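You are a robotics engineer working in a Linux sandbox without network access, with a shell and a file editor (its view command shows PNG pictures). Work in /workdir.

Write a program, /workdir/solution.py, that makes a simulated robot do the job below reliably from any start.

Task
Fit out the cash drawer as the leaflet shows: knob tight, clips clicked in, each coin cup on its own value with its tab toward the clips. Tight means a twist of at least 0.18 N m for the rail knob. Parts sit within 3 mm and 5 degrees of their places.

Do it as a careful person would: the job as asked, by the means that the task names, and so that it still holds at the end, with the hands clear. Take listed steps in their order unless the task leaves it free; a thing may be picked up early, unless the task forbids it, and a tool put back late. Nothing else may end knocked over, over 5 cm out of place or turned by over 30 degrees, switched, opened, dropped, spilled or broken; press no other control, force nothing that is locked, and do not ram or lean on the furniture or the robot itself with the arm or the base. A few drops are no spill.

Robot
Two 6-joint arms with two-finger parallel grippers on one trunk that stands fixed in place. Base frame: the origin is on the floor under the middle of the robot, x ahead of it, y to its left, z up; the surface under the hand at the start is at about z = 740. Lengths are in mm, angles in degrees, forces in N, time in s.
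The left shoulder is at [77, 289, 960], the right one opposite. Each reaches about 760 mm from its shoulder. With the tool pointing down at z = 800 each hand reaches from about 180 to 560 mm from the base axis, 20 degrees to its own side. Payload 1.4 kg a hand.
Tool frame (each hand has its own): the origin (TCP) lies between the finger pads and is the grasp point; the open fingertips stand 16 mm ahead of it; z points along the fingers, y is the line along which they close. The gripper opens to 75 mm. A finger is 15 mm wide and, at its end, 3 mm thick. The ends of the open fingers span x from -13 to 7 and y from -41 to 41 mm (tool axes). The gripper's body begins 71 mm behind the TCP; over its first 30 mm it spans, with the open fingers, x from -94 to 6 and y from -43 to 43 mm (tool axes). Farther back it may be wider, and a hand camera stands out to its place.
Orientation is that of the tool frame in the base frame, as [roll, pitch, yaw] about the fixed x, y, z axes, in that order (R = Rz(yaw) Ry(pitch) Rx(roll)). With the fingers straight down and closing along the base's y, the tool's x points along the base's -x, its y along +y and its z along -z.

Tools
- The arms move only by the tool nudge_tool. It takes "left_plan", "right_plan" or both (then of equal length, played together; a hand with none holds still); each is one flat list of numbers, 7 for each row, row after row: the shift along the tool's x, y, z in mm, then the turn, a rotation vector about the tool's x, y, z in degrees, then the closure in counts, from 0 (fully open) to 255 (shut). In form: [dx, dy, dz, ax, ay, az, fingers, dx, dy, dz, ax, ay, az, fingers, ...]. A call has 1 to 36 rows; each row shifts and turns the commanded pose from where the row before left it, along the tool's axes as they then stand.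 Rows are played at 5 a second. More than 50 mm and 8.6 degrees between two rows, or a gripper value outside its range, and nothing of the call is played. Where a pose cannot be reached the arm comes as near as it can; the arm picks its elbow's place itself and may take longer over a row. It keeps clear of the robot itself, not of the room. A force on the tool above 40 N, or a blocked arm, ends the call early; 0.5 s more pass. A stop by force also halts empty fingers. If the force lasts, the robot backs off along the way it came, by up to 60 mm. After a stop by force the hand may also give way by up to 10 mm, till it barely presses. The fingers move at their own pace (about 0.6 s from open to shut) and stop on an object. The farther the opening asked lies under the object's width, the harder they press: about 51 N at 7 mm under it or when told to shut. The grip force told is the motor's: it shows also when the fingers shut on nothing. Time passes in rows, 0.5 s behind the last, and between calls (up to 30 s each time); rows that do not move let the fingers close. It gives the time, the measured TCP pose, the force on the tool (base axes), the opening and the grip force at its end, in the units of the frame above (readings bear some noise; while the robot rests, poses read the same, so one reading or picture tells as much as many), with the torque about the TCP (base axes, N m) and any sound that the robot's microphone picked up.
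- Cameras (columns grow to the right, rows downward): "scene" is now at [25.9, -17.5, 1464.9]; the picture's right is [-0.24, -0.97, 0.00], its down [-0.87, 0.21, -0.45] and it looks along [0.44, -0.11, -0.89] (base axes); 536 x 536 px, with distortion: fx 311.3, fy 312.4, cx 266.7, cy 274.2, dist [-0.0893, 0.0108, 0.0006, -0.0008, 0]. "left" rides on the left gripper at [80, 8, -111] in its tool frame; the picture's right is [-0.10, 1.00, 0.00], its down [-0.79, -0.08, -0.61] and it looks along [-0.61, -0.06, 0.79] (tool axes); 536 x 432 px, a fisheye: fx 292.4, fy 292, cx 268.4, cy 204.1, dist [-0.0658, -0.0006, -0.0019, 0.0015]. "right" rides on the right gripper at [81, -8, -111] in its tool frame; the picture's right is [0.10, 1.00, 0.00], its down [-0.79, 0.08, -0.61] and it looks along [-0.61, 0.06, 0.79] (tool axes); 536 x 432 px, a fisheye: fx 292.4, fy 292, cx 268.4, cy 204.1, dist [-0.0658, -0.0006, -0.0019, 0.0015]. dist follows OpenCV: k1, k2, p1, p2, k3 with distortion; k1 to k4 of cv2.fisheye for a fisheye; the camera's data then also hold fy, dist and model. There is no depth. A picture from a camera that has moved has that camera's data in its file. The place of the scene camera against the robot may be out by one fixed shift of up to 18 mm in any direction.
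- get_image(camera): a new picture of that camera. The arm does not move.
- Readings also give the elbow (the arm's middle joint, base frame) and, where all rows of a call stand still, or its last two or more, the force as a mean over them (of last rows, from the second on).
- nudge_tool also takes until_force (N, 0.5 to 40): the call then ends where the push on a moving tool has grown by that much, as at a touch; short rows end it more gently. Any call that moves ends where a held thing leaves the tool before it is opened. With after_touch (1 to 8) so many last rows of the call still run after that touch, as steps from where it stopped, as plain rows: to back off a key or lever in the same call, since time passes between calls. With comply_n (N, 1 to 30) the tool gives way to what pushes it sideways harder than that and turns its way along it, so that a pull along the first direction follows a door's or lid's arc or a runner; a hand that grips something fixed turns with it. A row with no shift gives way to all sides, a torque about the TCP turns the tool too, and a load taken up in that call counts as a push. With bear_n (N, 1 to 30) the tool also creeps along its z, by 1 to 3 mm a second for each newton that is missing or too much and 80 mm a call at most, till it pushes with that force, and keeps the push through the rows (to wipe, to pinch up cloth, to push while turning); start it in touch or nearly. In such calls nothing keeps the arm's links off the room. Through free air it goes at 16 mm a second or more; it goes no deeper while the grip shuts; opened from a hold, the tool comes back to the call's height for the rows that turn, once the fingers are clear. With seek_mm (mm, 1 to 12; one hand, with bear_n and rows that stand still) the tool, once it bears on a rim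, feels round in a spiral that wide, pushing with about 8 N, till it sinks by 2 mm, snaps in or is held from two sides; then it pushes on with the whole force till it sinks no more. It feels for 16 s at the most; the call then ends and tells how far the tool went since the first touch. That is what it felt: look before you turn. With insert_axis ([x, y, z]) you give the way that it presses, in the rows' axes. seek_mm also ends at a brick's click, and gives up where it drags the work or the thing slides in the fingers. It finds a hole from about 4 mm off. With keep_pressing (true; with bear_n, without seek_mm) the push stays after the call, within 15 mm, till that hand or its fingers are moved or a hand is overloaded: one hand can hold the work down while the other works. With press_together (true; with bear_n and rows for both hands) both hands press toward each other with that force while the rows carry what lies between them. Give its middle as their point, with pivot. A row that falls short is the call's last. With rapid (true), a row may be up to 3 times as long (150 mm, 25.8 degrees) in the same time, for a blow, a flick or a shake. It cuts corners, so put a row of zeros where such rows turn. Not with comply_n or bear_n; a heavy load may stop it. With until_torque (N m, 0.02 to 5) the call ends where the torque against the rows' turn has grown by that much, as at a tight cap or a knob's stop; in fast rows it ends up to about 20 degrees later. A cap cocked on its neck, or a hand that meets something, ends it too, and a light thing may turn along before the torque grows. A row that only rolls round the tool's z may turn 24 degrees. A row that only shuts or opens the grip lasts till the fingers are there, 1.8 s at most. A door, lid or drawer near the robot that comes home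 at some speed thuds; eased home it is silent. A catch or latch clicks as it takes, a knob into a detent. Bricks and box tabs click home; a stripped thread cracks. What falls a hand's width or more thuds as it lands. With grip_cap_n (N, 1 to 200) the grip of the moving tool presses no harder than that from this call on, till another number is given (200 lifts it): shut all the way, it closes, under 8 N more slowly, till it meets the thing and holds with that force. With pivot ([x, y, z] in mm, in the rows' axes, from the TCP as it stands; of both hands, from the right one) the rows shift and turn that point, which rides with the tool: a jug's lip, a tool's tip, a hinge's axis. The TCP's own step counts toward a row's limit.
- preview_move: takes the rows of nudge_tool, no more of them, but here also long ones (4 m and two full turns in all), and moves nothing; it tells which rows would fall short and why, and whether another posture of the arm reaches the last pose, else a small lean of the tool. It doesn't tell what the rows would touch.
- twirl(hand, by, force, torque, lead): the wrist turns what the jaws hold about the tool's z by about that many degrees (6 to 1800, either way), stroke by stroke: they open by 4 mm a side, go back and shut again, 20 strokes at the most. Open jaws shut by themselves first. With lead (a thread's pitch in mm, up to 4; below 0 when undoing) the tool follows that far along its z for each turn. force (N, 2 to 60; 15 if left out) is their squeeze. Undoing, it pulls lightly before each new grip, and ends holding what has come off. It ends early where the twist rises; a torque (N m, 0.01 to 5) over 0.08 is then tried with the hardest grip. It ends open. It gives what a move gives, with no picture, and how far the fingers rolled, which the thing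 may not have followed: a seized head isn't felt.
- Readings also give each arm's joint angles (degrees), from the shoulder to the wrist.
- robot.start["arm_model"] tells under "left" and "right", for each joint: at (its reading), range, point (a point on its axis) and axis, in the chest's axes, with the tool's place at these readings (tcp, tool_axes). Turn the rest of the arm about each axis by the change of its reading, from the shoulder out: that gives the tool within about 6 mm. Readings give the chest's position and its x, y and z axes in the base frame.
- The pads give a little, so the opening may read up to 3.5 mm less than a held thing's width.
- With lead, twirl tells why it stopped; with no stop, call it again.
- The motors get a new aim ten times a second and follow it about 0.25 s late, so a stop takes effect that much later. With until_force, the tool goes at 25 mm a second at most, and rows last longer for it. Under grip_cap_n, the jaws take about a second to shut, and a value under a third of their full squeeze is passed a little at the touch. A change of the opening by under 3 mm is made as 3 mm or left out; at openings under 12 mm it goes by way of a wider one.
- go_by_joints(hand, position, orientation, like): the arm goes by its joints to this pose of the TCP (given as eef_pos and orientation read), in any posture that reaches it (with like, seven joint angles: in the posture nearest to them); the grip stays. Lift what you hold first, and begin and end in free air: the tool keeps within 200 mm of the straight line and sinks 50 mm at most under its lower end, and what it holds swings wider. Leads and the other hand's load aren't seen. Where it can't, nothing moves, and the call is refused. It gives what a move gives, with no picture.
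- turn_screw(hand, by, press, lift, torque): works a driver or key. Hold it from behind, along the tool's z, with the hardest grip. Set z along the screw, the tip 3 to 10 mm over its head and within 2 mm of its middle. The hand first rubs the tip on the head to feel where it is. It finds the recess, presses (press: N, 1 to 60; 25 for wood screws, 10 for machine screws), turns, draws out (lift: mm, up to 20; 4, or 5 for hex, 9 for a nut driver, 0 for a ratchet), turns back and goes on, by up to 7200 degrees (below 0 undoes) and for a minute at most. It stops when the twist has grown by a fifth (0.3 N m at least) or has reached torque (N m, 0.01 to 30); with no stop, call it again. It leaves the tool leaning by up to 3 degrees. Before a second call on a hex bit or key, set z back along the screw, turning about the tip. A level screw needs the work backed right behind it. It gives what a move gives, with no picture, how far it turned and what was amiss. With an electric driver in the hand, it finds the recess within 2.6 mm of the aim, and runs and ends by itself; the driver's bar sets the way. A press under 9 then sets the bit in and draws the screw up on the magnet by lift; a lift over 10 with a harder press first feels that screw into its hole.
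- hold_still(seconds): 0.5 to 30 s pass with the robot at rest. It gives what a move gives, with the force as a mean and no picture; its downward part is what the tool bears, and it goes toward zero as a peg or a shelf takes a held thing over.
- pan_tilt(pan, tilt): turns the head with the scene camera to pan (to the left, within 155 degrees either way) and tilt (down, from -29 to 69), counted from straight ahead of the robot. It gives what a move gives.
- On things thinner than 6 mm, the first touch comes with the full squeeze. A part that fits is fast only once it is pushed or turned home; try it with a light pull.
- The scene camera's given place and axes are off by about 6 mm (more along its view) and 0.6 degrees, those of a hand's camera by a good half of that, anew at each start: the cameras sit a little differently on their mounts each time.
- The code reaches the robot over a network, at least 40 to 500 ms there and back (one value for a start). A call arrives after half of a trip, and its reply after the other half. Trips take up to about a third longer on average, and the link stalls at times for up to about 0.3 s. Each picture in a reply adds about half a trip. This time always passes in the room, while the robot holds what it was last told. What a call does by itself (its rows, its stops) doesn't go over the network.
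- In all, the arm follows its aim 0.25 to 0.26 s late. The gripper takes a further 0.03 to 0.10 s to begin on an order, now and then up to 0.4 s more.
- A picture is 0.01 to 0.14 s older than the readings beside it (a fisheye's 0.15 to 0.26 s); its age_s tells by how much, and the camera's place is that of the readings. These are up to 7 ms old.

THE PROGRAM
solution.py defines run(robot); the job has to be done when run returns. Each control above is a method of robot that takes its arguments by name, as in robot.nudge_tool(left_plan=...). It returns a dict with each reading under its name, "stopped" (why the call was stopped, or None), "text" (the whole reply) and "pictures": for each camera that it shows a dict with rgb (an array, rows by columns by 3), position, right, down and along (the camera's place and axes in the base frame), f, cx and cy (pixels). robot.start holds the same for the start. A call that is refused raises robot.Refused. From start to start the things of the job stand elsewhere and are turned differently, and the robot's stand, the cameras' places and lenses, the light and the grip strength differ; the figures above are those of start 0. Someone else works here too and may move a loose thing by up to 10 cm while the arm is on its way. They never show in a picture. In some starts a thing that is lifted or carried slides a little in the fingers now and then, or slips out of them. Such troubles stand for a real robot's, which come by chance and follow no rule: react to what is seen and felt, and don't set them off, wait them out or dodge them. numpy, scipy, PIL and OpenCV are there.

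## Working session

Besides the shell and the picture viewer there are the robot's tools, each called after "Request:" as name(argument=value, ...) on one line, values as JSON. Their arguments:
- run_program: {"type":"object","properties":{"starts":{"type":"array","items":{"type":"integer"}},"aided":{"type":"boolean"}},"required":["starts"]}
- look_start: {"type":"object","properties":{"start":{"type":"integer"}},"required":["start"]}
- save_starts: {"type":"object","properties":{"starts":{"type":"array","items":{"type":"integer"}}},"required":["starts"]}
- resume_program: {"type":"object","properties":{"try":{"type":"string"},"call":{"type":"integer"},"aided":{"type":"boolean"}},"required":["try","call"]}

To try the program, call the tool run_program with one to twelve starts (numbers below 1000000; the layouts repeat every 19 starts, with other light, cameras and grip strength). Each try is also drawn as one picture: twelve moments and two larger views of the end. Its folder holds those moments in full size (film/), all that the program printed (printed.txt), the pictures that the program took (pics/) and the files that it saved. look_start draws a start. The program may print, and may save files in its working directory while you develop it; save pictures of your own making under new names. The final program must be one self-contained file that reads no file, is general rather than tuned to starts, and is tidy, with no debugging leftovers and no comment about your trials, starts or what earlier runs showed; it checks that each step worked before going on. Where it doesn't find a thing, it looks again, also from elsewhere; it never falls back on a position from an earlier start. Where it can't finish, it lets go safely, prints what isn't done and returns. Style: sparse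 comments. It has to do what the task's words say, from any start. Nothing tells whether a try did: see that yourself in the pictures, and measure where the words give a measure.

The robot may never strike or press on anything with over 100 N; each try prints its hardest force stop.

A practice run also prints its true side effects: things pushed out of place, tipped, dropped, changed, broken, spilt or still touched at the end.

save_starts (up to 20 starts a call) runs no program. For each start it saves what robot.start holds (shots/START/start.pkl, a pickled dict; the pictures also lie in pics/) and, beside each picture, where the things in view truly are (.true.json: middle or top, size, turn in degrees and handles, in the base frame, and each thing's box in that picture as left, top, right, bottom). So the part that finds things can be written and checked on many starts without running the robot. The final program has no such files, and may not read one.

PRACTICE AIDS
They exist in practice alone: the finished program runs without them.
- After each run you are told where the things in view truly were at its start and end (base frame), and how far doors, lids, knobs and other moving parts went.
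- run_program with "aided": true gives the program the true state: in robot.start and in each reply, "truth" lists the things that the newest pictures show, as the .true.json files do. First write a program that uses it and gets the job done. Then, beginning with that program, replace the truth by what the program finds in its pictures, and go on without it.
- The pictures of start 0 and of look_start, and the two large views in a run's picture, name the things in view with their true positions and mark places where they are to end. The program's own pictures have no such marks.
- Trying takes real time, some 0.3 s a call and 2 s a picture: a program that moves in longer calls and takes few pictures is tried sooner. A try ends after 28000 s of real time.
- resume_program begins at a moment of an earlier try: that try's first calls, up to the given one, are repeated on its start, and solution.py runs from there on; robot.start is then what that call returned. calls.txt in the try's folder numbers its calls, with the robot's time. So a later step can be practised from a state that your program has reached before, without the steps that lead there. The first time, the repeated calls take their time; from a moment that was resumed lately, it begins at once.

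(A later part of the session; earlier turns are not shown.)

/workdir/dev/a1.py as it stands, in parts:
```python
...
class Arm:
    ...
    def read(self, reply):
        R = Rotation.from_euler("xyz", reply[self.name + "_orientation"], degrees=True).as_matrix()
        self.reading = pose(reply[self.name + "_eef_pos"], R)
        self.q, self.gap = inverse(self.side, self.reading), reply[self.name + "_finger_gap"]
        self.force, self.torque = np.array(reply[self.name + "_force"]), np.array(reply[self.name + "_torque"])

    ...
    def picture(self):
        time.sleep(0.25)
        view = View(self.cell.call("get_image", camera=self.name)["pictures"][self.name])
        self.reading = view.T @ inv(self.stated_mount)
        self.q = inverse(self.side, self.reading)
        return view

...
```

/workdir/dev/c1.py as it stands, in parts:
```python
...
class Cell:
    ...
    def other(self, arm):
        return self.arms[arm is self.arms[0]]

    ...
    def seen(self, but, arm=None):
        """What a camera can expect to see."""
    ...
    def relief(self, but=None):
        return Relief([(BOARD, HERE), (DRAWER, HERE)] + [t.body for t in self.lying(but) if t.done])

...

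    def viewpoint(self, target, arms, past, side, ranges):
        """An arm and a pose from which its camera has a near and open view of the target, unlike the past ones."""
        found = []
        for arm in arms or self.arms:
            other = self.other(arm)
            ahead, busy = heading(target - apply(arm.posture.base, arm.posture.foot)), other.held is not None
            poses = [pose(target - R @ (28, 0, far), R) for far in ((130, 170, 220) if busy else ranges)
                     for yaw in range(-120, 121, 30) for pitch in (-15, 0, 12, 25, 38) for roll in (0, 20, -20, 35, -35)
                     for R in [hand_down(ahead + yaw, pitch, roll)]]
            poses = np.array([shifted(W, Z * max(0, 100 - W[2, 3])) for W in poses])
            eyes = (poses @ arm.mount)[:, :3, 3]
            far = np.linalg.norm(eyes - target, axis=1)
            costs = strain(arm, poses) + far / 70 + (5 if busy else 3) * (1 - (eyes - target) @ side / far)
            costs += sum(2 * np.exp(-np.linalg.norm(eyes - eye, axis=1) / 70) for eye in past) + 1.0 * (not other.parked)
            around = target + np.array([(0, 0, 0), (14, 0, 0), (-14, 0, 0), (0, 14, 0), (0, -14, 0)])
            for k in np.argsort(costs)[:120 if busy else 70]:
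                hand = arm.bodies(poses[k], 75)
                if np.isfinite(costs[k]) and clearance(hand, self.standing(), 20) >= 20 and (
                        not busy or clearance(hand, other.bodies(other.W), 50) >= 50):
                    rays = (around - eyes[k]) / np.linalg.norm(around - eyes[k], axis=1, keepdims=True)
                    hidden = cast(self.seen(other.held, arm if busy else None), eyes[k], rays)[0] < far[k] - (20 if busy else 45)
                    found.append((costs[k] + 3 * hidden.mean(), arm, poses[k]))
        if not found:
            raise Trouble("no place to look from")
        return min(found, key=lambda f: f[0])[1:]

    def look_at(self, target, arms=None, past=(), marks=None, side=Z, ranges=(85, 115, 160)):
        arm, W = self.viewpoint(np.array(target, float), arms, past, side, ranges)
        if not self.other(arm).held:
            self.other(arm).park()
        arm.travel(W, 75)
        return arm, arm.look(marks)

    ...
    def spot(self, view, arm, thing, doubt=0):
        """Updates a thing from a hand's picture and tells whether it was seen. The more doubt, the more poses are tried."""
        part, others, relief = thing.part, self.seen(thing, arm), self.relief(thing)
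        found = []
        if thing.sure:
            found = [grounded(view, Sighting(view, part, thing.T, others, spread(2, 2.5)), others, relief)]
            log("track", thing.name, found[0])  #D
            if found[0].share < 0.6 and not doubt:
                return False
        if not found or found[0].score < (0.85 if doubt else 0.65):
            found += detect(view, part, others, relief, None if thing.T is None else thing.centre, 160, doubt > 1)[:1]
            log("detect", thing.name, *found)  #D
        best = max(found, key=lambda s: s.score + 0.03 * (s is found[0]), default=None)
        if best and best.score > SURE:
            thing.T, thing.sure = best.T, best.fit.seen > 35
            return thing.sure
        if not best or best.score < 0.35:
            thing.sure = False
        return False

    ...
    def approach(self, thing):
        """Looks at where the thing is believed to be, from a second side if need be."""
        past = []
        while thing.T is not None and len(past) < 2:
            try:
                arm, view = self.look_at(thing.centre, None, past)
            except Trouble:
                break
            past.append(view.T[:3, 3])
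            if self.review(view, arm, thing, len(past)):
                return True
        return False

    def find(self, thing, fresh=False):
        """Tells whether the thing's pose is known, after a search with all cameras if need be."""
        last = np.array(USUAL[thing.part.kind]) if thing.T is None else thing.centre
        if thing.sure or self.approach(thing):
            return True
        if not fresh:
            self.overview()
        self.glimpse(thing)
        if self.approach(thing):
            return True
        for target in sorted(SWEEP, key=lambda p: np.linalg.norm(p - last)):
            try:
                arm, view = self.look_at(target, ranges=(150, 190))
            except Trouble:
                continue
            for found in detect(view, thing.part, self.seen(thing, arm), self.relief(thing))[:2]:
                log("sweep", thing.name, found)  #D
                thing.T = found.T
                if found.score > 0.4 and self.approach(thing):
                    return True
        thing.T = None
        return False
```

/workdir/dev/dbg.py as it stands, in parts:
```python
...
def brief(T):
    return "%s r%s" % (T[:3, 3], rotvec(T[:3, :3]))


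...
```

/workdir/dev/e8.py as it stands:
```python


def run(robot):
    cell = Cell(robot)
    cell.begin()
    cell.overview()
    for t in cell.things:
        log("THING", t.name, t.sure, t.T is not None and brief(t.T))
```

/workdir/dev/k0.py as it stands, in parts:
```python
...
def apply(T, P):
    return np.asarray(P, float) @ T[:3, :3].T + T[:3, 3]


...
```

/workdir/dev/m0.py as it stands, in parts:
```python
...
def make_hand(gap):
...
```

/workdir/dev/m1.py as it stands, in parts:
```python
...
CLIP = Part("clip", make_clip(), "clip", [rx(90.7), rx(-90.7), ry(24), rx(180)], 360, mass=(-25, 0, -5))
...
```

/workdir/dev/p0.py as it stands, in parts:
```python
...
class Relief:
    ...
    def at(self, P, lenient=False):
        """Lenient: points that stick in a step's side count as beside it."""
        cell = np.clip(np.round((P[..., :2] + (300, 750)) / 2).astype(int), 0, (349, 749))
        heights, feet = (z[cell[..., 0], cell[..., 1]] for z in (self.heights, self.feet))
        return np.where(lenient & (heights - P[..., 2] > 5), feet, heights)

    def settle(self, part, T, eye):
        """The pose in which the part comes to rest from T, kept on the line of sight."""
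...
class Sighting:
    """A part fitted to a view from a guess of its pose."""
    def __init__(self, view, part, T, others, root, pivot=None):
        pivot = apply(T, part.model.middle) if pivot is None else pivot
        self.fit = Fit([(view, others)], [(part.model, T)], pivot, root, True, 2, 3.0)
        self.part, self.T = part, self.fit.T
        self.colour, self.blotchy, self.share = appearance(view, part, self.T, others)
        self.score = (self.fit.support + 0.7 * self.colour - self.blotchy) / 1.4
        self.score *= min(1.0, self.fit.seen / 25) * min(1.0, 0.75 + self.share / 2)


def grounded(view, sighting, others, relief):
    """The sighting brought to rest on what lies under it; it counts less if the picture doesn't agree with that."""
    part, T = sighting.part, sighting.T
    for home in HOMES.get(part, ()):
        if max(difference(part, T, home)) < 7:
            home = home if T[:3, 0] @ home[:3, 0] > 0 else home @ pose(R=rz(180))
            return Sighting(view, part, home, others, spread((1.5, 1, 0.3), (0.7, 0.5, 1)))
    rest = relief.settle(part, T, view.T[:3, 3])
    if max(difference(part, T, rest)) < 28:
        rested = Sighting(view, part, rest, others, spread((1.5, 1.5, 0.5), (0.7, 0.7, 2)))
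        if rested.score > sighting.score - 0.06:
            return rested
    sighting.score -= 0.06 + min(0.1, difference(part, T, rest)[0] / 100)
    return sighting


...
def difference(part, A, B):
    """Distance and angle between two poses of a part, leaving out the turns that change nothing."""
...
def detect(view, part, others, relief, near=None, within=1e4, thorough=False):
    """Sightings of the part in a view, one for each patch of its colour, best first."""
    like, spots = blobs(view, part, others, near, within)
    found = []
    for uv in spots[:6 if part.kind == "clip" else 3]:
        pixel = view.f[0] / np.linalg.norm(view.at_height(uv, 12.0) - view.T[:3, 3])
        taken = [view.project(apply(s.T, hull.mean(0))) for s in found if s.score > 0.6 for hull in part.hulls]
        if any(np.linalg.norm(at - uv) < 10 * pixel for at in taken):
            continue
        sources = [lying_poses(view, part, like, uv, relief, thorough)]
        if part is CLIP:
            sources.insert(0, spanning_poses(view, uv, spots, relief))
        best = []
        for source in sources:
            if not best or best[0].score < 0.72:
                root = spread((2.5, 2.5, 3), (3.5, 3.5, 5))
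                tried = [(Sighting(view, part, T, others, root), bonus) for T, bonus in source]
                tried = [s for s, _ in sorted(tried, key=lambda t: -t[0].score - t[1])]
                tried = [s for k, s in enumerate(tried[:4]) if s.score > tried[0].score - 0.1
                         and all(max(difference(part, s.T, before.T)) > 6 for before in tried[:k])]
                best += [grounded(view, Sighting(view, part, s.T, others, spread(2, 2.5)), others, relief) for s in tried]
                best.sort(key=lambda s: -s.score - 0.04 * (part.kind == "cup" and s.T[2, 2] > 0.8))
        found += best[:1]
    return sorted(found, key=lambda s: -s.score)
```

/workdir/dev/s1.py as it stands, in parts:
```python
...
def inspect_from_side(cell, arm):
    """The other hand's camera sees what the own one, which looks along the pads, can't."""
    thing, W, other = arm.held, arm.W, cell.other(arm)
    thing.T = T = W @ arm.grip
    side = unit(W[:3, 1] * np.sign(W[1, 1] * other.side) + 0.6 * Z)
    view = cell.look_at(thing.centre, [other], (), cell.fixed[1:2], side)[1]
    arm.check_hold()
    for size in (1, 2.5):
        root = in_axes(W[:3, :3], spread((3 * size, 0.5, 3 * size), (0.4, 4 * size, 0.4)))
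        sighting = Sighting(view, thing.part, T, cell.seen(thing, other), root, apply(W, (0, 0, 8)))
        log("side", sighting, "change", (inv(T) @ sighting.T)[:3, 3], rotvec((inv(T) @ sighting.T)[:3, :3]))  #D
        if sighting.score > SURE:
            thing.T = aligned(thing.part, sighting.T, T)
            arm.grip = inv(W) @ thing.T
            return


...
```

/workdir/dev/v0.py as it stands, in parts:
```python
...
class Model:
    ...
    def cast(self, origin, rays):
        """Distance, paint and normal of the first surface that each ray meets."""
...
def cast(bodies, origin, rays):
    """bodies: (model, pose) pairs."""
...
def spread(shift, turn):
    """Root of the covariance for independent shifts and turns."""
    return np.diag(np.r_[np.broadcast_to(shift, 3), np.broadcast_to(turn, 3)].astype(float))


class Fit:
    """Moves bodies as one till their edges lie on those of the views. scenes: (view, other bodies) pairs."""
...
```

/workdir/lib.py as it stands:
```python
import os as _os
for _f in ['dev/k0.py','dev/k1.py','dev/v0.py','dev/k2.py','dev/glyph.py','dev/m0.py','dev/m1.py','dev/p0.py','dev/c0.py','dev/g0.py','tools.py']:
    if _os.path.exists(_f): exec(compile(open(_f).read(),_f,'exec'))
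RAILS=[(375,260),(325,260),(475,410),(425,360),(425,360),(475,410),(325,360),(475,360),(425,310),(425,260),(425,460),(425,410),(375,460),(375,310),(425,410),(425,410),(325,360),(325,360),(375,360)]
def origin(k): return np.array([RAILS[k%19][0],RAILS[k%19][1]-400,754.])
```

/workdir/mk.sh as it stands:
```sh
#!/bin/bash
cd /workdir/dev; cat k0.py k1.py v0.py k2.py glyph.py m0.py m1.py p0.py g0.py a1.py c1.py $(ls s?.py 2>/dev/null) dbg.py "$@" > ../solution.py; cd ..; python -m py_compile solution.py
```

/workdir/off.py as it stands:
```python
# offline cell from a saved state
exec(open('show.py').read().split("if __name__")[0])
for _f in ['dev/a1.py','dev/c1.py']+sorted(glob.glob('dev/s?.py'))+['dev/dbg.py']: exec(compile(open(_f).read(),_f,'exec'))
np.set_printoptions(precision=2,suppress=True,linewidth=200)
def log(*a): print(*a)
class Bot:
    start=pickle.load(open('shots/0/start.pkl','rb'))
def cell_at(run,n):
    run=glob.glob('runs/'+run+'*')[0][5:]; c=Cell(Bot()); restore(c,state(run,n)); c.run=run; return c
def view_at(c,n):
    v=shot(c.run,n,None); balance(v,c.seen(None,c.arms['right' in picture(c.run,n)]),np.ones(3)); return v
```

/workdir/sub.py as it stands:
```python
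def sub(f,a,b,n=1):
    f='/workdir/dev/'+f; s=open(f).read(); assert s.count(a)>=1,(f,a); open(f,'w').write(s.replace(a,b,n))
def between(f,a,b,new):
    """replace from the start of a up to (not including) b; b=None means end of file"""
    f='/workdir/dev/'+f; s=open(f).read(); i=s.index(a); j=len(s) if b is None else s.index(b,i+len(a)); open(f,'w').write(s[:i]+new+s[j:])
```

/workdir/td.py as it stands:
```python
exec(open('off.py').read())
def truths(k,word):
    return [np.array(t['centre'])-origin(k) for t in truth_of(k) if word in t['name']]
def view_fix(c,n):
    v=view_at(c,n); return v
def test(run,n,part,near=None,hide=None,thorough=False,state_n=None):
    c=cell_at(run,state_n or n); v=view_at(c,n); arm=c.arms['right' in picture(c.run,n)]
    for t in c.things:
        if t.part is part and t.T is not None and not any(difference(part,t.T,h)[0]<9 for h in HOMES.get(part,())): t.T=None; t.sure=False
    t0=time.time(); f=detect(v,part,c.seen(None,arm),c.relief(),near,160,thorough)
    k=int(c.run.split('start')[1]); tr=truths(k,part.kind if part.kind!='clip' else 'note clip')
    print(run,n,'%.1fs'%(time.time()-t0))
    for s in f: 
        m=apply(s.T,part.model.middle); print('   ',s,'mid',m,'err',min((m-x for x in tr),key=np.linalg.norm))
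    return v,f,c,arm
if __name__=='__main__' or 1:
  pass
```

```bash
cd /workdir && grep "clip\|look" runs/023_start9/log.txt | grep -v home | cut -c1-150 | tail -32; grep -c . runs/023_start9/calls.txt
```

```text
47 #27 look right [ -99.3 -356.9  111.8] fix [-1.9  1.1  0.7  0.1 -0.1  0.1] sup 0.82 221 True
58 #29 look right [ -17.3 -468.2  100.2] fix [ 0.2 -2.2  0.  -0.1 -0.2  0. ] sup 0.57 72 True
66 #31 look right [ 124.5 -337.   107.6] fix [-1.   0.7 -1.1  0.1  0.3  0.1] sup 0.69 283 True
66 #31 glimpse clip
73 #33 look right [104.8 225.5 125.8] fix [-0.2 -3.4 -0.1  0.   0.2 -0.1] sup 0.62 323 True
75 #35 look right [116.5  94.  139.5] fix [ 0.5  0.5  1.2  0.3 -0.2  0. ] sup 0.77 640 True
75 #35 sweep clip <0.04 sup0.47 n112 col0.07 bl0.19 sh0.22 [126.1  72.1  32.8] r[ -74.8 -161.7  -11.9]>
86 #38 look left [142.  413.7 137.6] fix [-0.9  3.2  2.4  0.5 -0.3 -0. ] sup 0.57 175 True
95 #41 look right [117.7 -67.6 140.2] fix [ 0.2 -0.1 -0.9 -0.2  0.1 -0. ] sup 0.79 741 True
95 #41 sweep clip <0.69 sup0.76 n161 col0.70 bl0.29 sh0.93 [185.5  -5.2  -3.4] r[-65.4  72.  -58.2]>
98 #43 look right [131.   46.1  99.8] fix [ 0.6 -0.5  0.3  0.1 -0.  -0. ] sup 0.72 567 True
98 #43 detect clip <0.51 sup0.68 n249 col0.75 bl0.27 sh0.95 [184.5  -5.3  -0.8] r[-63.5  77.7 -40.8]>
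107 #45 look right [160.8  -1.4  99.8] fix [-1.   0.1 -0.5  0.3 -0.1 -0.1] sup 0.82 291 True
107 #45 detect clip <0.25 sup0.26 n128 col0.80 bl0.25 sh0.61 [182.6  -1.3   3.3] r[115.5  68.5  41. ]>
116 #47 look right [-76.6 221.2 133.3] fix [-1.  -0.1  0.4  0.1  0.2 -0. ] sup 0.65 325 True
121 #49 look right [-116.9  117.3  148.6] fix [ 0.2  0.8  0.2 -0.1 -0.3  0.2] sup 0.86 671 True
128 #52 look left [-83.  474.2 148.6] fix [-2.  -0.9 -1.  -0.2  0.3 -0. ] sup 0.62 331 True
133 #54 look left [-158.8  -52.1  139.2] fix [-0.6  4.5 -0.1  0.  -0.4  0.1] sup 0.79 649 True
143 #57 look right [ 129.6 -241.   141.9] fix [ 0.1 -0.6  0.1 -0.1  0.1 -0.1] sup 0.81 458 True
147 #59 look right [ -83.5 -293.3  148.4] fix [ 0.2  0.4 -0.1  0.   0.1 -0.1] sup 0.91 554 True
147 #59 sweep clip <0.46 sup0.41 n44 col0.57 bl0.16 sh0.44 [202.3   4.2  -5.1] r[ -34.6 -108.3  107.3]>
154 #61 look right [186.1   7.5  99.7] fix [-1.1 -1.4  1.1 -0.1 -0.3 -0.1] sup 0.73 250 True
154 #61 detect clip <0.34 sup0.17 n159 col0.64 bl0.14 sh0.98 [197.4  -7.4  -4.7] r[  34.2    5.3 -158.7]>
161 #63 look right [198.2 -46.2  99.7] fix [-0.4  0.9 -1.7  0.2  0.2 -0. ] sup 0.57 157 True
161 #63 detect clip <0.42 sup0.19 n133 col0.76 bl0.14 sh0.91 [195.1  -4.1  -4.6] r[-36.9   1.1 172.4]>
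171 #65 look right [ 117.4 -446.   139.2] fix [-0.4 -0.2  1.5  0.1 -0.1  0.1] sup 0.76 121 True
171 #65 sweep clip <0.26 sup0.56 n20 col0.61 bl0.24 sh0.74 [199.1   8.   -3.9] r[ 91.5 -15.9 -15.2]>
175 #67 look right [-113.3 -467.4  150.7] fix [-0.   0.7 -0.3  0.1  0.   0.1] sup 0.90 32 True
177 #69 THING clip True [135.6 255.9  47.7] r[ 0.1 -2.1 -0.1]
177 #69 THING clip True [135.4 344.3  47.7] r[ 0.  -2.1 -0.2]
177 #69 THING clip True [135.3 300.3  47.7] r[ 0.3 -1.9  0. ]
177 #69 THING clip False False
69
```

```bash
cd /workdir && python show.py 023_start9 41 43 45 63 m=1 s=2.2 c=2 crop=100,140,436,432
```

```text
(no output)
```

View /workdir/v/a.png

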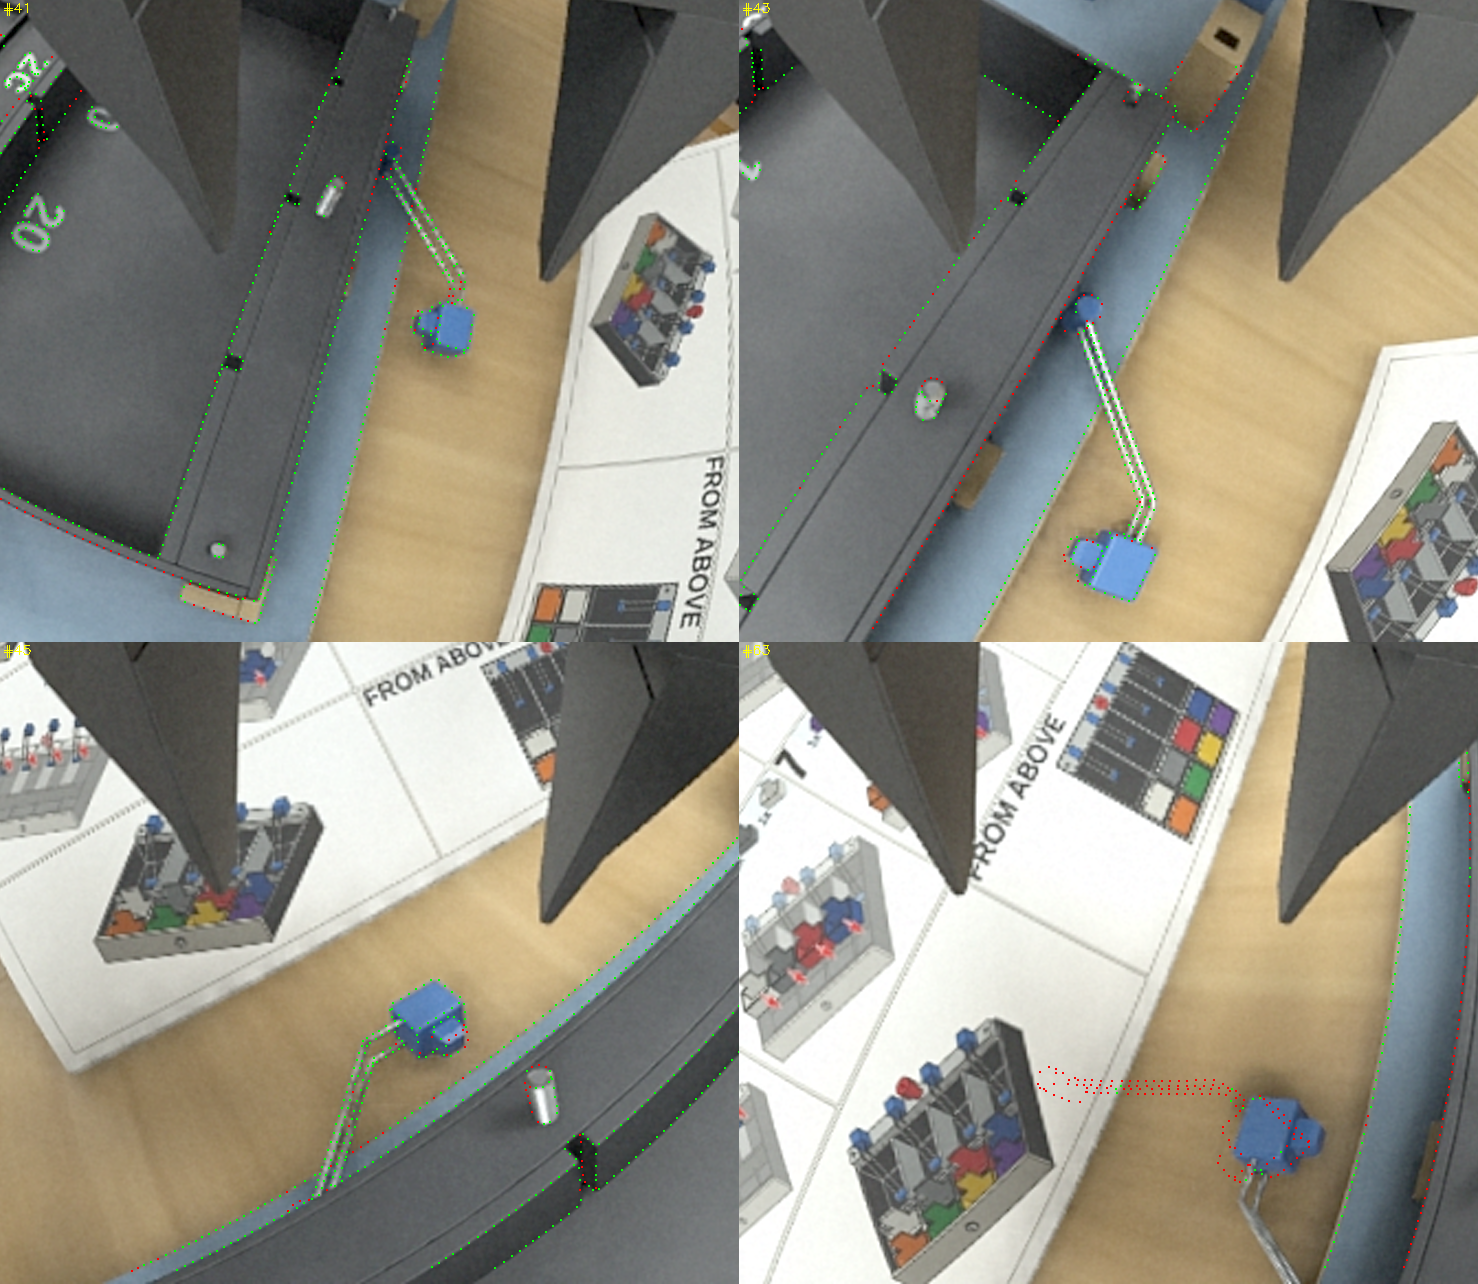

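```bash
cd /workdir && cat > t.py <<'E'
__name__='x'
exec(open('td.py').read())
def chk(run,ns,part=CLIP,idx=None):
    c=cell_at(run,ns[0]+1); t=c.things[idx]; T=t.T; scenes=[]
    print(run)
    for n in ns:
        c=cell_at(run,n); v=view_at(c,n); arm=c.arms['right' in picture(c.run,n)]; others=c.seen(c.things[idx],arm); scenes.append((v,others))
        s=Sighting(v,part,T,others,spread(2,2.5)); s=Sighting(v,part,s.T,others,spread(2,2.5)); r=c.relief(); U=r.settle(part,s.T,v.T[:3,3]); s2=Sighting(v,part,U,others,spread((1.5,1.5,0.5),(0.7,0.7,2)))
        print(' ',n,s,'\n     rest',brief(U),np.round(difference(part,s.T,U),1),'%.2f'%s2.score)
    f=Fit(scenes,[(part.model,T)],apply(T,part.model.middle),spread(2,2.5),spacing=3); print('  joint',brief(f.T),'%.2f'%f.support, 'gaps',[np.round((P[:,2]-r.at(P,True)).min(),1) for P in (apply(f.T,h) for h in part.hulls+[part.model.points])])
chk('023_start9',[41,43,45],idx=8)
chk('022_start4',[52,50],idx=8)
chk('022_start10',[42,34,36],idx=7)
E
python t.py; grep "clip" runs/023_start{2,3,5,14}/log.txt | grep -v "home\|THING" | cut -c1-160
```

```text
023_start9
  41 <0.74 sup0.79 n158 col0.73 bl0.26 sh0.92 [185.59  -5.12  -3.8 ] r[-63.11  71.43 -56.04]> 
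     rest [185.79  -4.89  -3.68] r[-63.92  70.64 -57.15] [0.9 1.4] 0.73
  43 <0.88 sup0.86 n224 col0.85 bl0.21 sh1.00 [185.19  -5.23  -1.79] r[-63.19  70.99 -57.3 ]> 
     rest [185.57  -4.75  -3.28] r[-66.24  71.93 -57.86] [2.4 3.1] 0.86
  45 <0.84 sup0.77 n190 col0.76 bl0.12 sh0.75 [186.61  -4.93  -5.21] r[-62.57  71.07 -58.21]> 
     rest [185.45  -4.98  -3.28] r[-65.83  72.48 -58.44] [1.7 3.4] 0.81
  joint [185.97  -4.78  -4.27] r[-63.02  71.06 -57.98] 0.79 gaps [np.float64(-0.6), np.float64(-0.6), np.float64(4.0), np.float64(-0.6)]
022_start4
  52 <0.84 sup0.72 n151 col0.93 bl0.19 sh0.83 [153.61  16.28   7.49] r[ -37.07  114.94 -117.2 ]> 
     rest [152.71  16.23  10.73] r[ -39.98  117.2  -116.43] [2.7 2.8] 0.82
  50 <0.71 sup0.61 n174 col0.81 bl0.18 sh1.00 [153.43  16.64   9.26] r[ -38.24  113.51 -120.31]> 
     rest [153.78  16.86  11.21] r[ -44.84  122.8  -112.91] [2.5 9.3] 0.57
  joint [153.38  16.29   8.34] r[ -37.35  114.06 -118.33] 0.66 gaps [np.float64(-1.8), np.float64(-2.2), np.float64(2.7), np.float64(-2.2)]
022_start10
  42 <0.63 sup0.59 n175 col0.69 bl0.18 sh1.00 [178.3  173.01  -8.37] r[-59.68  31.84 -11.62]> 
     rest [177.64 173.09  -3.1 ] r[-69.03  33.67 -13.06] [6.3 9.6] 0.62
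  34 <0.69 sup0.57 n182 col0.84 bl0.19 sh1.00 [179.68 174.2   -6.48] r[-59.54  31.58 -11.59]> 
     rest [177.21 173.33  -3.1 ] r[-69.06  33.6  -12.96] [4.9 9.8] 0.62
  36 <0.64 sup0.62 n172 col0.66 bl0.18 sh0.98 [178.6  172.64  -9.05] r[-59.78  31.6  -11.77]> 
     rest [177.82 172.94  -3.1 ] r[-69.04  33.65 -13.03] [7.2 9.5] 0.63
  joint [177.57 173.92  -4.31] r[-60.05  32.36 -11.28] 0.57 gaps [np.float64(-1.0), np.float64(-3.6), np.float64(0.9), np.float64(-3.6)]
runs/023_start2/log.txt:24 #15 detect clip
runs/023_start2/log.txt:115 #41 glimpse clip <0.56 sup0.71 n39 col0.40 bl0.21 sh1.00 [198.5 175.9  -3.2] r[-79.   27.1  -6. ]>
runs/023_start2/log.txt:129 #44 detect clip <0.77 sup0.67 n224 col0.80 bl0.16 sh1.00 [195.7 176.3  -2.7] r[-76.9  27.1  -6.3]>
runs/023_start3/log.txt:21 #15 detect clip <0.66 sup0.73 n94 col0.48 bl0.10 sh0.40 [135.8 185.6   9. ] r[ -17.  -105.2  118.4]>
runs/023_start5/log.txt:21 #15 detect clip <0.50 sup0.56 n17 col0.86 bl0.14 sh0.65 [  71.5 -405.3    9.3] r[  3.7  24.1 -17.4]>
runs/023_start5/log.txt:74 #31 glimpse clip <0.36 sup0.57 n21 col0.25 bl0.13 sh1.00 [134.5 121.3  55.1] r[  2.7 -73.  -92.8]>
runs/023_start5/log.txt:88 #34 detect clip <0.34 sup0.29 n163 col0.84 bl0.18 sh0.67 [183.5 144.3  10. ] r[  86.  -150.3   -4.1]>
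runs/023_start5/log.txt:88 #34 track clip <0.92 sup0.74 n193 col0.90 bl0.08 sh1.00 [135.  212.4  47.8] r[ 0.3 -2.4  0.6]>
runs/023_start5/log.txt:97 #36 detect clip <0.28 sup0.21 n181 col0.67 bl0.14 sh0.97 [171.4 137.5  10.5] r[-110.6   96.6  -20.6]>
runs/023_start5/log.txt:97 #36 track clip <0.97 sup0.82 n177 col0.87 bl0.08 sh0.96 [135.2 212.2  47.6] r[ 0.4 -2.2  1.1]>
runs/023_start5/log.txt:108 #38 sweep clip <0.58 sup0.61 n132 col0.83 bl0.15 sh0.70 [186.5 139.4   3.6] r[-153.   -86.8   12.2]>
runs/023_start5/log.txt:112 #40 detect clip <0.49 sup0.29 n130 col0.82 bl0.19 sh0.77 [177.3 143.9  -4.8] r[-52.4  91.4 -89.8]>
runs/023_start5/log.txt:118 #42 detect clip <0.76 sup0.79 n144 col0.78 bl0.10 sh0.89 [189.8 136.8  -3.7] r[-70.  -26.5  58.1]>
runs/023_start14/log.txt:21 #15 detect clip <0.67 sup0.81 n36 col0.56 bl0.16 sh0.55 [193.7 244.4  -4.2] r[-74.8 -10.   48.1]>
runs/023_start14/log.txt:86 #36 track clip <0.82 sup0.67 n116 col0.93 bl0.05 sh0.30 [135.5 299.9  47.7] r[ 0.2 -2.1 -0.4]>
runs/023_start14/log.txt:86 #36 track clip <0.88 sup0.72 n215 col0.83 bl0.07 sh1.00 [135.4 344.2  47.8] r[-0.7 -2.2 -0.2]>
```

```bash
cd /workdir && python - <<'E'
from sub import *
sub('p0.py','''def grounded(''','''def track(view, part, T, others):
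    """The part's free fit near T, repeated while it gets better."""
    best = Sighting(view, part, T, others, spread(2, 2.5))
    for _ in range(3):
        again = Sighting(view, part, best.T, others, spread(2, 2.5)) if best.score < 0.8 else best
        if again.score < best.score + 0.015:
            break
        best = again
    return best


def grounded(''')
sub('p0.py','grounded(view, Sighting(view, part, s.T, others, spread(2, 2.5)), others, relief)','grounded(view, track(view, part, s.T, others), others, relief)')
sub('p0.py','0.7 * self.colour - self.blotchy) / 1.4','0.7 * self.colour - self.blotchy * (0.5 if part is CLIP else 1)) / 1.4')
sub('c1.py','''        if thing.sure:
            found = [grounded(view, Sighting(view, part, thing.T, others, spread(2, 2.5)), others, relief)]''','''        if thing.T is not None:
            found = [grounded(view, track(view, part, thing.T, others), others, relief)]''')
sub('c1.py','''found[0].score < (0.85 if doubt else 0.65)''','''found[0].score < (0.85 if doubt or not thing.sure else 0.65)''')
sub('c1.py','def viewpoint(self, target, arms, past, side, ranges):','def viewpoint(self, target, arms, past, side, ranges, thing):')
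sub('c1.py','''            around = target + np.array([(0, 0, 0), (14, 0, 0), (-14, 0, 0), (0, 14, 0), (0, -14, 0)])
''','''            around = target + np.array([(0, 0, 0), (14, 0, 0), (-14, 0, 0), (0, 14, 0), (0, -14, 0)])
            if thing:
                around = np.vstack([around] + [apply(thing.T, hull.mean(0)) for hull in thing.part.hulls[:2]] * 2)
''')
sub('c1.py','''                    rays = (around - eyes[k]) / np.linalg.norm(around - eyes[k], axis=1, keepdims=True)
                    hidden = cast(self.seen(other.held, arm if busy else None), eyes[k], rays)[0] < far[k] - (20 if busy else 45)
''','''                    depths = np.linalg.norm(around - eyes[k], axis=1)
                    bodies = self.seen(thing, arm if busy else None) + [(make_hand(75), poses[k])]
                    hidden = cast(bodies, eyes[k], (around - eyes[k]) / depths[:, None])[0] < depths - (20 if thing else 45)
''')
sub('c1.py','''ranges=(85, 115, 160)):
        arm, W = self.viewpoint(np.array(target, float), arms, past, side, ranges)''','''ranges=(85, 115, 160), thing=None):
        arm, W = self.viewpoint(np.array(target, float), arms, past, side, ranges, thing)''')
sub('c1.py','self.look_at(thing.centre, None, past)','self.look_at(thing.centre, None, past, thing=thing)')
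sub('s1.py','cell.look_at(thing.centre, [other], (), cell.fixed[1:2], side)','cell.look_at(thing.centre, [other], (), cell.fixed[1:2], side, thing=thing)')
sub('c1.py','''                thing.T = found.T
                if found.score > 0.4 and self.approach(thing):''','''                thing.T, thing.sure = found.T, found.score > 0.7 and found.fit.seen > 100
                if thing.sure or found.score > 0.4 and self.approach(thing):''')
E
./mk.sh e8.py
```

```text
(no output)
```

Request:
run_program(starts=[4,9,10,12,15,16,17,18], aided=true)

```text
start 4: the program ran to its end; ended at 87 s after 36 calls; force stops 0; side effects: none; picture: runs/024_start4/film.png
truly, at the start (base frame, mm): note divider middle [340.0, 175.0, 774.0], turned -90.0 degrees; note divider middle [340.0, 215.0, 774.0], turned -90.0 degrees; note divider middle [340.0, 255.0, 774.0], turned -90.0 degrees; clip rail middle [425.0, 360.0, 767.0], turned 0.0 degrees; coin cup middle [389.0, -486.0, 776.0], turned -116.0 degrees; coin cup middle [377.0, -253.0, 780.0], turned -104.0 degrees; coin cup middle [586.0, -387.0, 780.0], turned 118.0 degrees; coin cup middle [305.0, -275.0, 780.0], turned -90.0 degrees; coin cup middle [436.0, -359.0, 780.0], turned 14.0 degrees; coin cup middle [566.0, -308.0, 780.0], turned -179.0 degrees; coin cup middle [305.0, -380.0, 780.0], turned -90.0 degrees; coin cup middle [465.0, -275.0, 780.0], turned -90.0 degrees; rail knob middle [335.0, 305.0, 767.0], turned -90.0 degrees; note clip middle [525.0, 304.0, 787.0], turned -90.0 degrees; note clip middle [524.0, 260.0, 787.0], turned -90.0 degrees; note clip middle [604.0, 4.0, 759.0], turned 26.0 degrees
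truly, at the end (base frame, mm): note divider middle [340.0, 175.0, 774.0], turned -90.0 degrees; note divider middle [340.0, 215.0, 774.0], turned -90.0 degrees; note divider middle [340.0, 255.0, 774.0], turned -90.0 degrees; clip rail middle [425.0, 360.0, 767.0], turned 0.0 degrees; coin cup middle [389.0, -486.0, 776.0], turned -116.0 degrees; coin cup middle [377.0, -253.0, 780.0], turned -104.0 degrees; coin cup middle [586.0, -387.0, 780.0], turned 118.0 degrees; coin cup middle [305.0, -275.0, 780.0], turned -90.0 degrees; coin cup middle [436.0, -359.0, 780.0], turned 14.0 degrees; coin cup middle [566.0, -308.0, 780.0], turned -179.0 degrees; coin cup middle [305.0, -380.0, 780.0], turned -90.0 degrees; coin cup middle [465.0, -275.0, 780.0], turned -90.0 degrees; rail knob middle [335.0, 305.0, 767.0], turned -90.0 degrees; note clip middle [525.0, 304.0, 787.0], turned -90.0 degrees; note clip middle [524.0, 260.0, 787.0], turned -90.0 degrees; note clip middle [604.0, 4.0, 759.0], turned 26.0 degrees

start 9: the program ran to its end; ended at 168 s after 65 calls; force stops 0; side effects: none; picture: runs/024_start9/film.png
truly, at the start (base frame, mm): note divider middle [340.0, 75.0, 774.0], turned -90.0 degrees; note divider middle [340.0, 115.0, 774.0], turned -90.0 degrees; note divider middle [340.0, 155.0, 774.0], turned -90.0 degrees; clip rail middle [425.0, 260.0, 767.0], turned 0.0 degrees; coin cup middle [580.0, -363.0, 780.0], turned -53.0 degrees; coin cup middle [342.0, -581.0, 778.0], turned 85.0 degrees; coin cup middle [567.0, -514.0, 780.0], turned -143.0 degrees; coin cup middle [305.0, -375.0, 780.0], turned -90.0 degrees; coin cup middle [371.0, -455.0, 780.0], turned -92.0 degrees; coin cup middle [455.0, -587.0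, 776.0], turned -52.0 degrees; coin cup middle [305.0, -480.0, 780.0], turned -90.0 degrees; coin cup middle [420.0, -350.0, 780.0], turned 118.0 degrees; rail knob middle [295.0, 216.0, 767.0], turned -22.0 degrees; note clip middle [525.0, 204.0, 787.0], turned -90.0 degrees; note clip middle [524.0, 160.0, 787.0], turned -90.0 degrees; note clip middle [525.0, 116.0, 787.0], turned -90.0 degrees
truly, at the end (base frame, mm): note divider middle [340.0, 75.0, 774.0], turned -90.0 degrees; note divider middle [340.0, 115.0, 774.0], turned -90.0 degrees; note divider middle [340.0, 155.0, 774.0], turned -90.0 degrees; clip rail middle [425.0, 260.0, 767.0], turned 0.0 degrees; coin cup middle [580.0, -363.0, 780.0], turned -53.0 degrees; coin cup middle [342.0, -581.0, 778.0], turned 85.0 degrees; coin cup middle [567.0, -514.0, 780.0], turned -143.0 degrees; coin cup middle [305.0, -375.0, 780.0], turned -90.0 degrees; coin cup middle [371.0, -455.0, 780.0], turned -92.0 degrees; coin cup middle [455.0, -587.0, 776.0], turned -52.0 degrees; coin cup middle [305.0, -480.0, 780.0], turned -90.0 degrees; coin cup middle [420.0, -350.0, 780.0], turned 118.0 degrees; rail knob middle [295.0, 216.0, 767.0], turned -22.0 degrees; note clip middle [525.0, 204.0, 787.0], turned -90.0 degrees; note clip middle [524.0, 160.0, 787.0], turned -90.0 degrees; note clip middle [525.0, 116.0, 787.0], turned -90.0 degrees

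start 10: the program ran to its end; ended at 95 s after 36 calls; force stops 0; side effects: none; picture: runs/024_start10/film.png
truly, at the start (base frame, mm): note divider middle [340.0, 275.0, 774.0], turned -90.0 degrees; note divider middle [340.0, 315.0, 774.0], turned -90.0 degrees; note divider middle [340.0, 355.0, 774.0], turned -90.0 degrees; clip rail middle [425.0, 460.0, 767.0], turned 0.0 degrees; coin cup middle [461.0, -381.0, 778.0], turned -95.0 degrees; coin cup middle [402.0, -189.0, 780.0], turned 89.0 degrees; coin cup middle [473.0, -274.0, 780.0], turned 111.0 degrees; coin cup middle [305.0, -175.0, 780.0], turned -90.0 degrees; coin cup middle [558.0, -324.0, 780.0], turned 1.0 degrees; coin cup middle [580.0, -155.0, 780.0], turned -52.0 degrees; coin cup middle [298.0, -266.0, 780.0], turned 119.0 degrees; coin cup middle [465.0, -175.0, 780.0], turned -90.0 degrees; rail knob middle [335.0, 405.0, 767.0], turned -90.0 degrees; note clip middle [525.0, 404.0, 787.0], turned -90.0 degrees; note clip middle [564.0, 239.0, 760.0], turned -74.0 degrees; note clip middle [479.0, 294.0, 764.0], turned 135.0 degrees
truly, at the end (base frame, mm): note divider middle [340.0, 275.0, 774.0], turned -90.0 degrees; note divider middle [340.0, 315.0, 774.0], turned -90.0 degrees; note divider middle [340.0, 355.0, 774.0], turned -90.0 degrees; clip rail middle [425.0, 460.0, 767.0], turned 0.0 degrees; coin cup middle [461.0, -381.0, 778.0], turned -95.0 degrees; coin cup middle [402.0, -189.0, 780.0], turned 89.0 degrees; coin cup middle [473.0, -274.0, 780.0], turned 111.0 degrees; coin cup middle [305.0, -175.0, 780.0], turned -90.0 degrees; coin cup middle [558.0, -324.0, 780.0], turned 1.0 degrees; coin cup middle [580.0, -155.0,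 780.0], turned -52.0 degrees; coin cup middle [298.0, -266.0, 780.0], turned 119.0 degrees; coin cup middle [465.0, -175.0, 780.0], turned -90.0 degrees; rail knob middle [335.0, 405.0, 767.0], turned -90.0 degrees; note clip middle [525.0, 404.0, 787.0], turned -90.0 degrees; note clip middle [564.0, 239.0, 760.0], turned -74.0 degrees; note clip middle [479.0, 294.0, 764.0], turned 135.0 degrees

start 12: the program ran to its end; ended at 73 s after 33 calls; force stops 0; side effects: none; picture: runs/024_start12/film.png
truly, at the start (base frame, mm): note divider middle [290.0, 275.0, 774.0], turned -90.0 degrees; note divider middle [290.0, 315.0, 774.0], turned -90.0 degrees; note divider middle [290.0, 355.0, 774.0], turned -90.0 degrees; clip rail middle [375.0, 460.0, 767.0], turned 0.0 degrees; coin cup middle [526.0, -371.0, 780.0], turned -32.0 degrees; coin cup middle [289.0, -164.0, 780.0], turned -44.0 degrees; coin cup middle [514.0, -274.0, 780.0], turned 58.0 degrees; coin cup middle [255.0, -270.0, 780.0], turned 24.0 degrees; coin cup middle [399.0, -324.0, 780.0], turned 51.0 degrees; coin cup middle [503.0, -142.0, 780.0], turned 24.0 degrees; coin cup middle [260.0, -385.0, 777.0], turned 30.0 degrees; coin cup middle [415.0, -175.0, 780.0], turned -90.0 degrees; rail knob middle [593.0, 205.0, 753.0], turned -42.0 degrees; note clip middle [475.0, 404.0, 787.0], turned -90.0 degrees; note clip middle [474.0, 360.0, 787.0], turned -90.0 degrees; note clip middle [475.0, 316.0, 787.0], turned -90.0 degrees
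truly, at the end (base frame, mm): note divider middle [290.0, 275.0, 774.0], turned -90.0 degrees; note divider middle [290.0, 315.0, 774.0], turned -90.0 degrees; note divider middle [290.0, 355.0, 774.0], turned -90.0 degrees; clip rail middle [375.0, 460.0, 767.0], turned 0.0 degrees; coin cup middle [526.0, -371.0, 780.0], turned -32.0 degrees; coin cup middle [289.0, -164.0, 780.0], turned -44.0 degrees; coin cup middle [514.0, -274.0, 780.0], turned 58.0 degrees; coin cup middle [255.0, -270.0, 780.0], turned 24.0 degrees; coin cup middle [399.0, -324.0, 780.0], turned 51.0 degrees; coin cup middle [503.0, -142.0, 780.0], turned 24.0 degrees; coin cup middle [260.0, -385.0, 777.0], turned 30.0 degrees; coin cup middle [415.0, -175.0, 780.0], turned -90.0 degrees; rail knob middle [593.0, 205.0, 753.0], turned -42.0 degrees; note clip middle [475.0, 404.0, 787.0], turned -90.0 degrees; note clip middle [474.0, 360.0, 787.0], turned -90.0 degrees; note clip middle [475.0, 316.0, 787.0], turned -90.0 degrees

start 15: the program ran to its end; ended at 93 s after 41 calls; force stops 0; side effects: none; picture: runs/024_start15/film.png
truly, at the start (base frame, mm): note divider middle [340.0, 225.0, 774.0], turned -90.0 degrees; note divider middle [340.0, 265.0, 774.0], turned -90.0 degrees; note divider middle [340.0, 305.0, 774.0], turned -90.0 degrees; clip rail middle [425.0, 410.0, 767.0], turned 0.0 degrees; coin cup middle [289.0, -322.0, 780.0], turned 82.0 degrees; coin cup middle [399.0, -199.0, 780.0], turned 90.0 degrees; coin cup middle [551.0, -406.0, 780.0], turned 127.0 degrees; coin cup middle [305.0, -225.0, 780.0], turned -90.0 degrees; coin cup middle [541.0, -299.0, 780.0], turned 67.0 degrees; coin cup middle [344.0, -418.0, 780.0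], turned -81.0 degrees; coin cup middle [430.0, -433.0, 777.0], turned -80.0 degrees; coin cup middle [545.0, -201.0, 780.0], turned -24.0 degrees; rail knob middle [395.0, 362.0, 767.0], turned -14.0 degrees; note clip middle [525.0, 354.0, 787.0], turned -90.0 degrees; note clip middle [521.0, 315.0, 764.0], turned 94.0 degrees; note clip middle [525.0, 266.0, 787.0], turned -90.0 degrees
truly, at the end (base frame, mm): note divider middle [340.0, 225.0, 774.0], turned -90.0 degrees; note divider middle [340.0, 265.0, 774.0], turned -90.0 degrees; note divider middle [340.0, 305.0, 774.0], turned -90.0 degrees; clip rail middle [425.0, 410.0, 767.0], turned 0.0 degrees; coin cup middle [289.0, -322.0, 780.0], turned 82.0 degrees; coin cup middle [399.0, -199.0, 780.0], turned 90.0 degrees; coin cup middle [551.0, -406.0, 780.0], turned 127.0 degrees; coin cup middle [305.0, -225.0, 780.0], turned -90.0 degrees; coin cup middle [541.0, -299.0, 780.0], turned 67.0 degrees; coin cup middle [344.0, -418.0, 780.0], turned -81.0 degrees; coin cup middle [430.0, -433.0, 777.0], turned -80.0 degrees; coin cup middle [545.0, -201.0, 780.0], turned -24.0 degrees; rail knob middle [395.0, 362.0, 767.0], turned -14.0 degrees; note clip middle [525.0, 354.0, 787.0], turned -90.0 degrees; note clip middle [521.0, 315.0, 764.0], turned 94.0 degrees; note clip middle [525.0, 266.0, 787.0], turned -90.0 degrees

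start 16: the program ran to its end; ended at 76 s after 36 calls; force stops 0; side effects: none; picture: runs/024_start16/film.png
truly, at the start (base frame, mm): note divider middle [240.0, 175.0, 774.0], turned -90.0 degrees; note divider middle [240.0, 215.0, 774.0], turned -90.0 degrees; note divider middle [240.0, 255.0, 774.0], turned -90.0 degrees; clip rail middle [325.0, 360.0, 767.0], turned 0.0 degrees; coin cup middle [365.0, -380.0, 780.0], turned -90.0 degrees; coin cup middle [300.0, -243.0, 780.0], turned 156.0 degrees; coin cup middle [476.0, -401.0, 780.0], turned -36.0 degrees; coin cup middle [205.0, -275.0, 780.0], turned -90.0 degrees; coin cup middle [235.0, -368.0, 780.0], turned 63.0 degrees; coin cup middle [507.0, -251.0, 776.0], turned 49.0 degrees; coin cup middle [279.0, -489.0, 774.0], turned -4.0 degrees; coin cup middle [408.0, -258.0, 780.0], turned -7.0 degrees; rail knob middle [334.0, 254.0, 767.0], turned -46.0 degrees; note clip middle [425.0, 304.0, 787.0], turned -90.0 degrees; note clip middle [424.0, 260.0, 787.0], turned -90.0 degrees; note clip middle [425.0, 216.0, 787.0], turned -90.0 degrees
truly, at the end (base frame, mm): note divider middle [240.0, 175.0, 774.0], turned -90.0 degrees; note divider middle [240.0, 215.0, 774.0], turned -90.0 degrees; note divider middle [240.0, 255.0, 774.0], turned -90.0 degrees; clip rail middle [325.0, 360.0, 767.0], turned 0.0 degrees; coin cup middle [365.0, -380.0, 780.0], turned -90.0 degrees; coin cup middle [300.0, -243.0, 780.0], turned 156.0 degrees; coin cup middle [476.0, -401.0, 780.0], turned -36.0 degrees; coin cup middle [205.0, -275.0, 780.0], turned -90.0 degrees; coin cup middle [235.0, -368.0, 780.0], turned 63.0 degrees; coin cup middle [507.0, -251.0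, 776.0], turned 49.0 degrees; coin cup middle [279.0, -489.0, 774.0], turned -4.0 degrees; coin cup middle [408.0, -258.0, 780.0], turned -7.0 degrees; rail knob middle [334.0, 254.0, 767.0], turned -46.0 degrees; note clip middle [425.0, 304.0, 787.0], turned -90.0 degrees; note clip middle [424.0, 260.0, 787.0], turned -90.0 degrees; note clip middle [425.0, 216.0, 787.0], turned -90.0 degrees

start 17: the program ran to its end; ended at 74 s after 36 calls; force stops 0; side effects: none; picture: runs/024_start17/film.png
truly, at the start (base frame, mm): note divider middle [240.0, 175.0, 774.0], turned -90.0 degrees; note divider middle [240.0, 215.0, 774.0], turned -90.0 degrees; note divider middle [240.0, 255.0, 774.0], turned -90.0 degrees; clip rail middle [325.0, 360.0, 767.0], turned 0.0 degrees; coin cup middle [365.0, -380.0, 780.0], turned -90.0 degrees; coin cup middle [285.0, -275.0, 780.0], turned -90.0 degrees; coin cup middle [472.0, -401.0, 780.0], turned 54.0 degrees; coin cup middle [273.0, -485.0, 777.0], turned -144.0 degrees; coin cup middle [285.0, -380.0, 780.0], turned -90.0 degrees; coin cup middle [477.0, -274.0, 780.0], turned -148.0 degrees; coin cup middle [205.0, -380.0, 780.0], turned -90.0 degrees; coin cup middle [365.0, -275.0, 780.0], turned -90.0 degrees; rail knob middle [294.0, 309.0, 767.0], turned 135.0 degrees; note clip middle [425.0, 304.0, 787.0], turned -90.0 degrees; note clip middle [424.0, 260.0, 787.0], turned -90.0 degrees; note clip middle [425.0, 216.0, 787.0], turned -90.0 degrees
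truly, at the end (base frame, mm): note divider middle [240.0, 175.0, 774.0], turned -90.0 degrees; note divider middle [240.0, 215.0, 774.0], turned -90.0 degrees; note divider middle [240.0, 255.0, 774.0], turned -90.0 degrees; clip rail middle [325.0, 360.0, 767.0], turned 0.0 degrees; coin cup middle [365.0, -380.0, 780.0], turned -90.0 degrees; coin cup middle [285.0, -275.0, 780.0], turned -90.0 degrees; coin cup middle [472.0, -401.0, 780.0], turned 54.0 degrees; coin cup middle [273.0, -485.0, 777.0], turned -144.0 degrees; coin cup middle [285.0, -380.0, 780.0], turned -90.0 degrees; coin cup middle [477.0, -274.0, 780.0], turned -148.0 degrees; coin cup middle [205.0, -380.0, 780.0], turned -90.0 degrees; coin cup middle [365.0, -275.0, 780.0], turned -90.0 degrees; rail knob middle [294.0, 309.0, 767.0], turned 135.0 degrees; note clip middle [425.0, 304.0, 787.0], turned -90.0 degrees; note clip middle [424.0, 260.0, 787.0], turned -90.0 degrees; note clip middle [425.0, 216.0, 787.0], turned -90.0 degrees

start 18: the program ran to its end; ended at 68 s after 33 calls; force stops 0; side effects: none; picture: runs/024_start18/film.png
truly, at the start (base frame, mm): note divider middle [290.0, 175.0, 774.0], turned -90.0 degrees; note divider middle [290.0, 215.0, 774.0], turned -90.0 degrees; note divider middle [290.0, 255.0, 774.0], turned -90.0 degrees; clip rail middle [375.0, 360.0, 767.0], turned 0.0 degrees; coin cup middle [508.0, -483.0, 777.0], turned -50.0 degrees; coin cup middle [332.0, -285.0, 780.0], turned 6.0 degrees; coin cup middle [427.0, -370.0, 780.0], turned 136.0 degrees; coin cup middle [255.0, -275.0, 780.0], turned -90.0 degrees; coin cup middle [332.0, -483.0, 777.0], turned -123.0 degrees; coin cup middle [536.0, -285.0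, 780.0], turned -104.0 degrees; coin cup middle [255.0, -380.0, 780.0], turned -90.0 degrees; coin cup middle [456.0, -247.0, 780.0], turned 177.0 degrees; rail knob middle [311.0, 310.0, 767.0], turned 169.0 degrees; note clip middle [475.0, 304.0, 787.0], turned -90.0 degrees; note clip middle [474.0, 260.0, 787.0], turned -90.0 degrees; note clip middle [475.0, 216.0, 787.0], turned -90.0 degrees
truly, at the end (base frame, mm): note divider middle [290.0, 175.0, 774.0], turned -90.0 degrees; note divider middle [290.0, 215.0, 774.0], turned -90.0 degrees; note divider middle [290.0, 255.0, 774.0], turned -90.0 degrees; clip rail middle [375.0, 360.0, 767.0], turned 0.0 degrees; coin cup middle [508.0, -483.0, 777.0], turned -50.0 degrees; coin cup middle [332.0, -285.0, 780.0], turned 6.0 degrees; coin cup middle [427.0, -370.0, 780.0], turned 136.0 degrees; coin cup middle [255.0, -275.0, 780.0], turned -90.0 degrees; coin cup middle [332.0, -483.0, 777.0], turned -123.0 degrees; coin cup middle [536.0, -285.0, 780.0], turned -104.0 degrees; coin cup middle [255.0, -380.0, 780.0], turned -90.0 degrees; coin cup middle [456.0, -247.0, 780.0], turned 177.0 degrees; rail knob middle [311.0, 310.0, 767.0], turned 169.0 degrees; note clip middle [475.0, 304.0, 787.0], turned -90.0 degrees; note clip middle [474.0, 260.0, 787.0], turned -90.0 degrees; note clip middle [475.0, 216.0, 787.0], turned -90.0 degrees
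```

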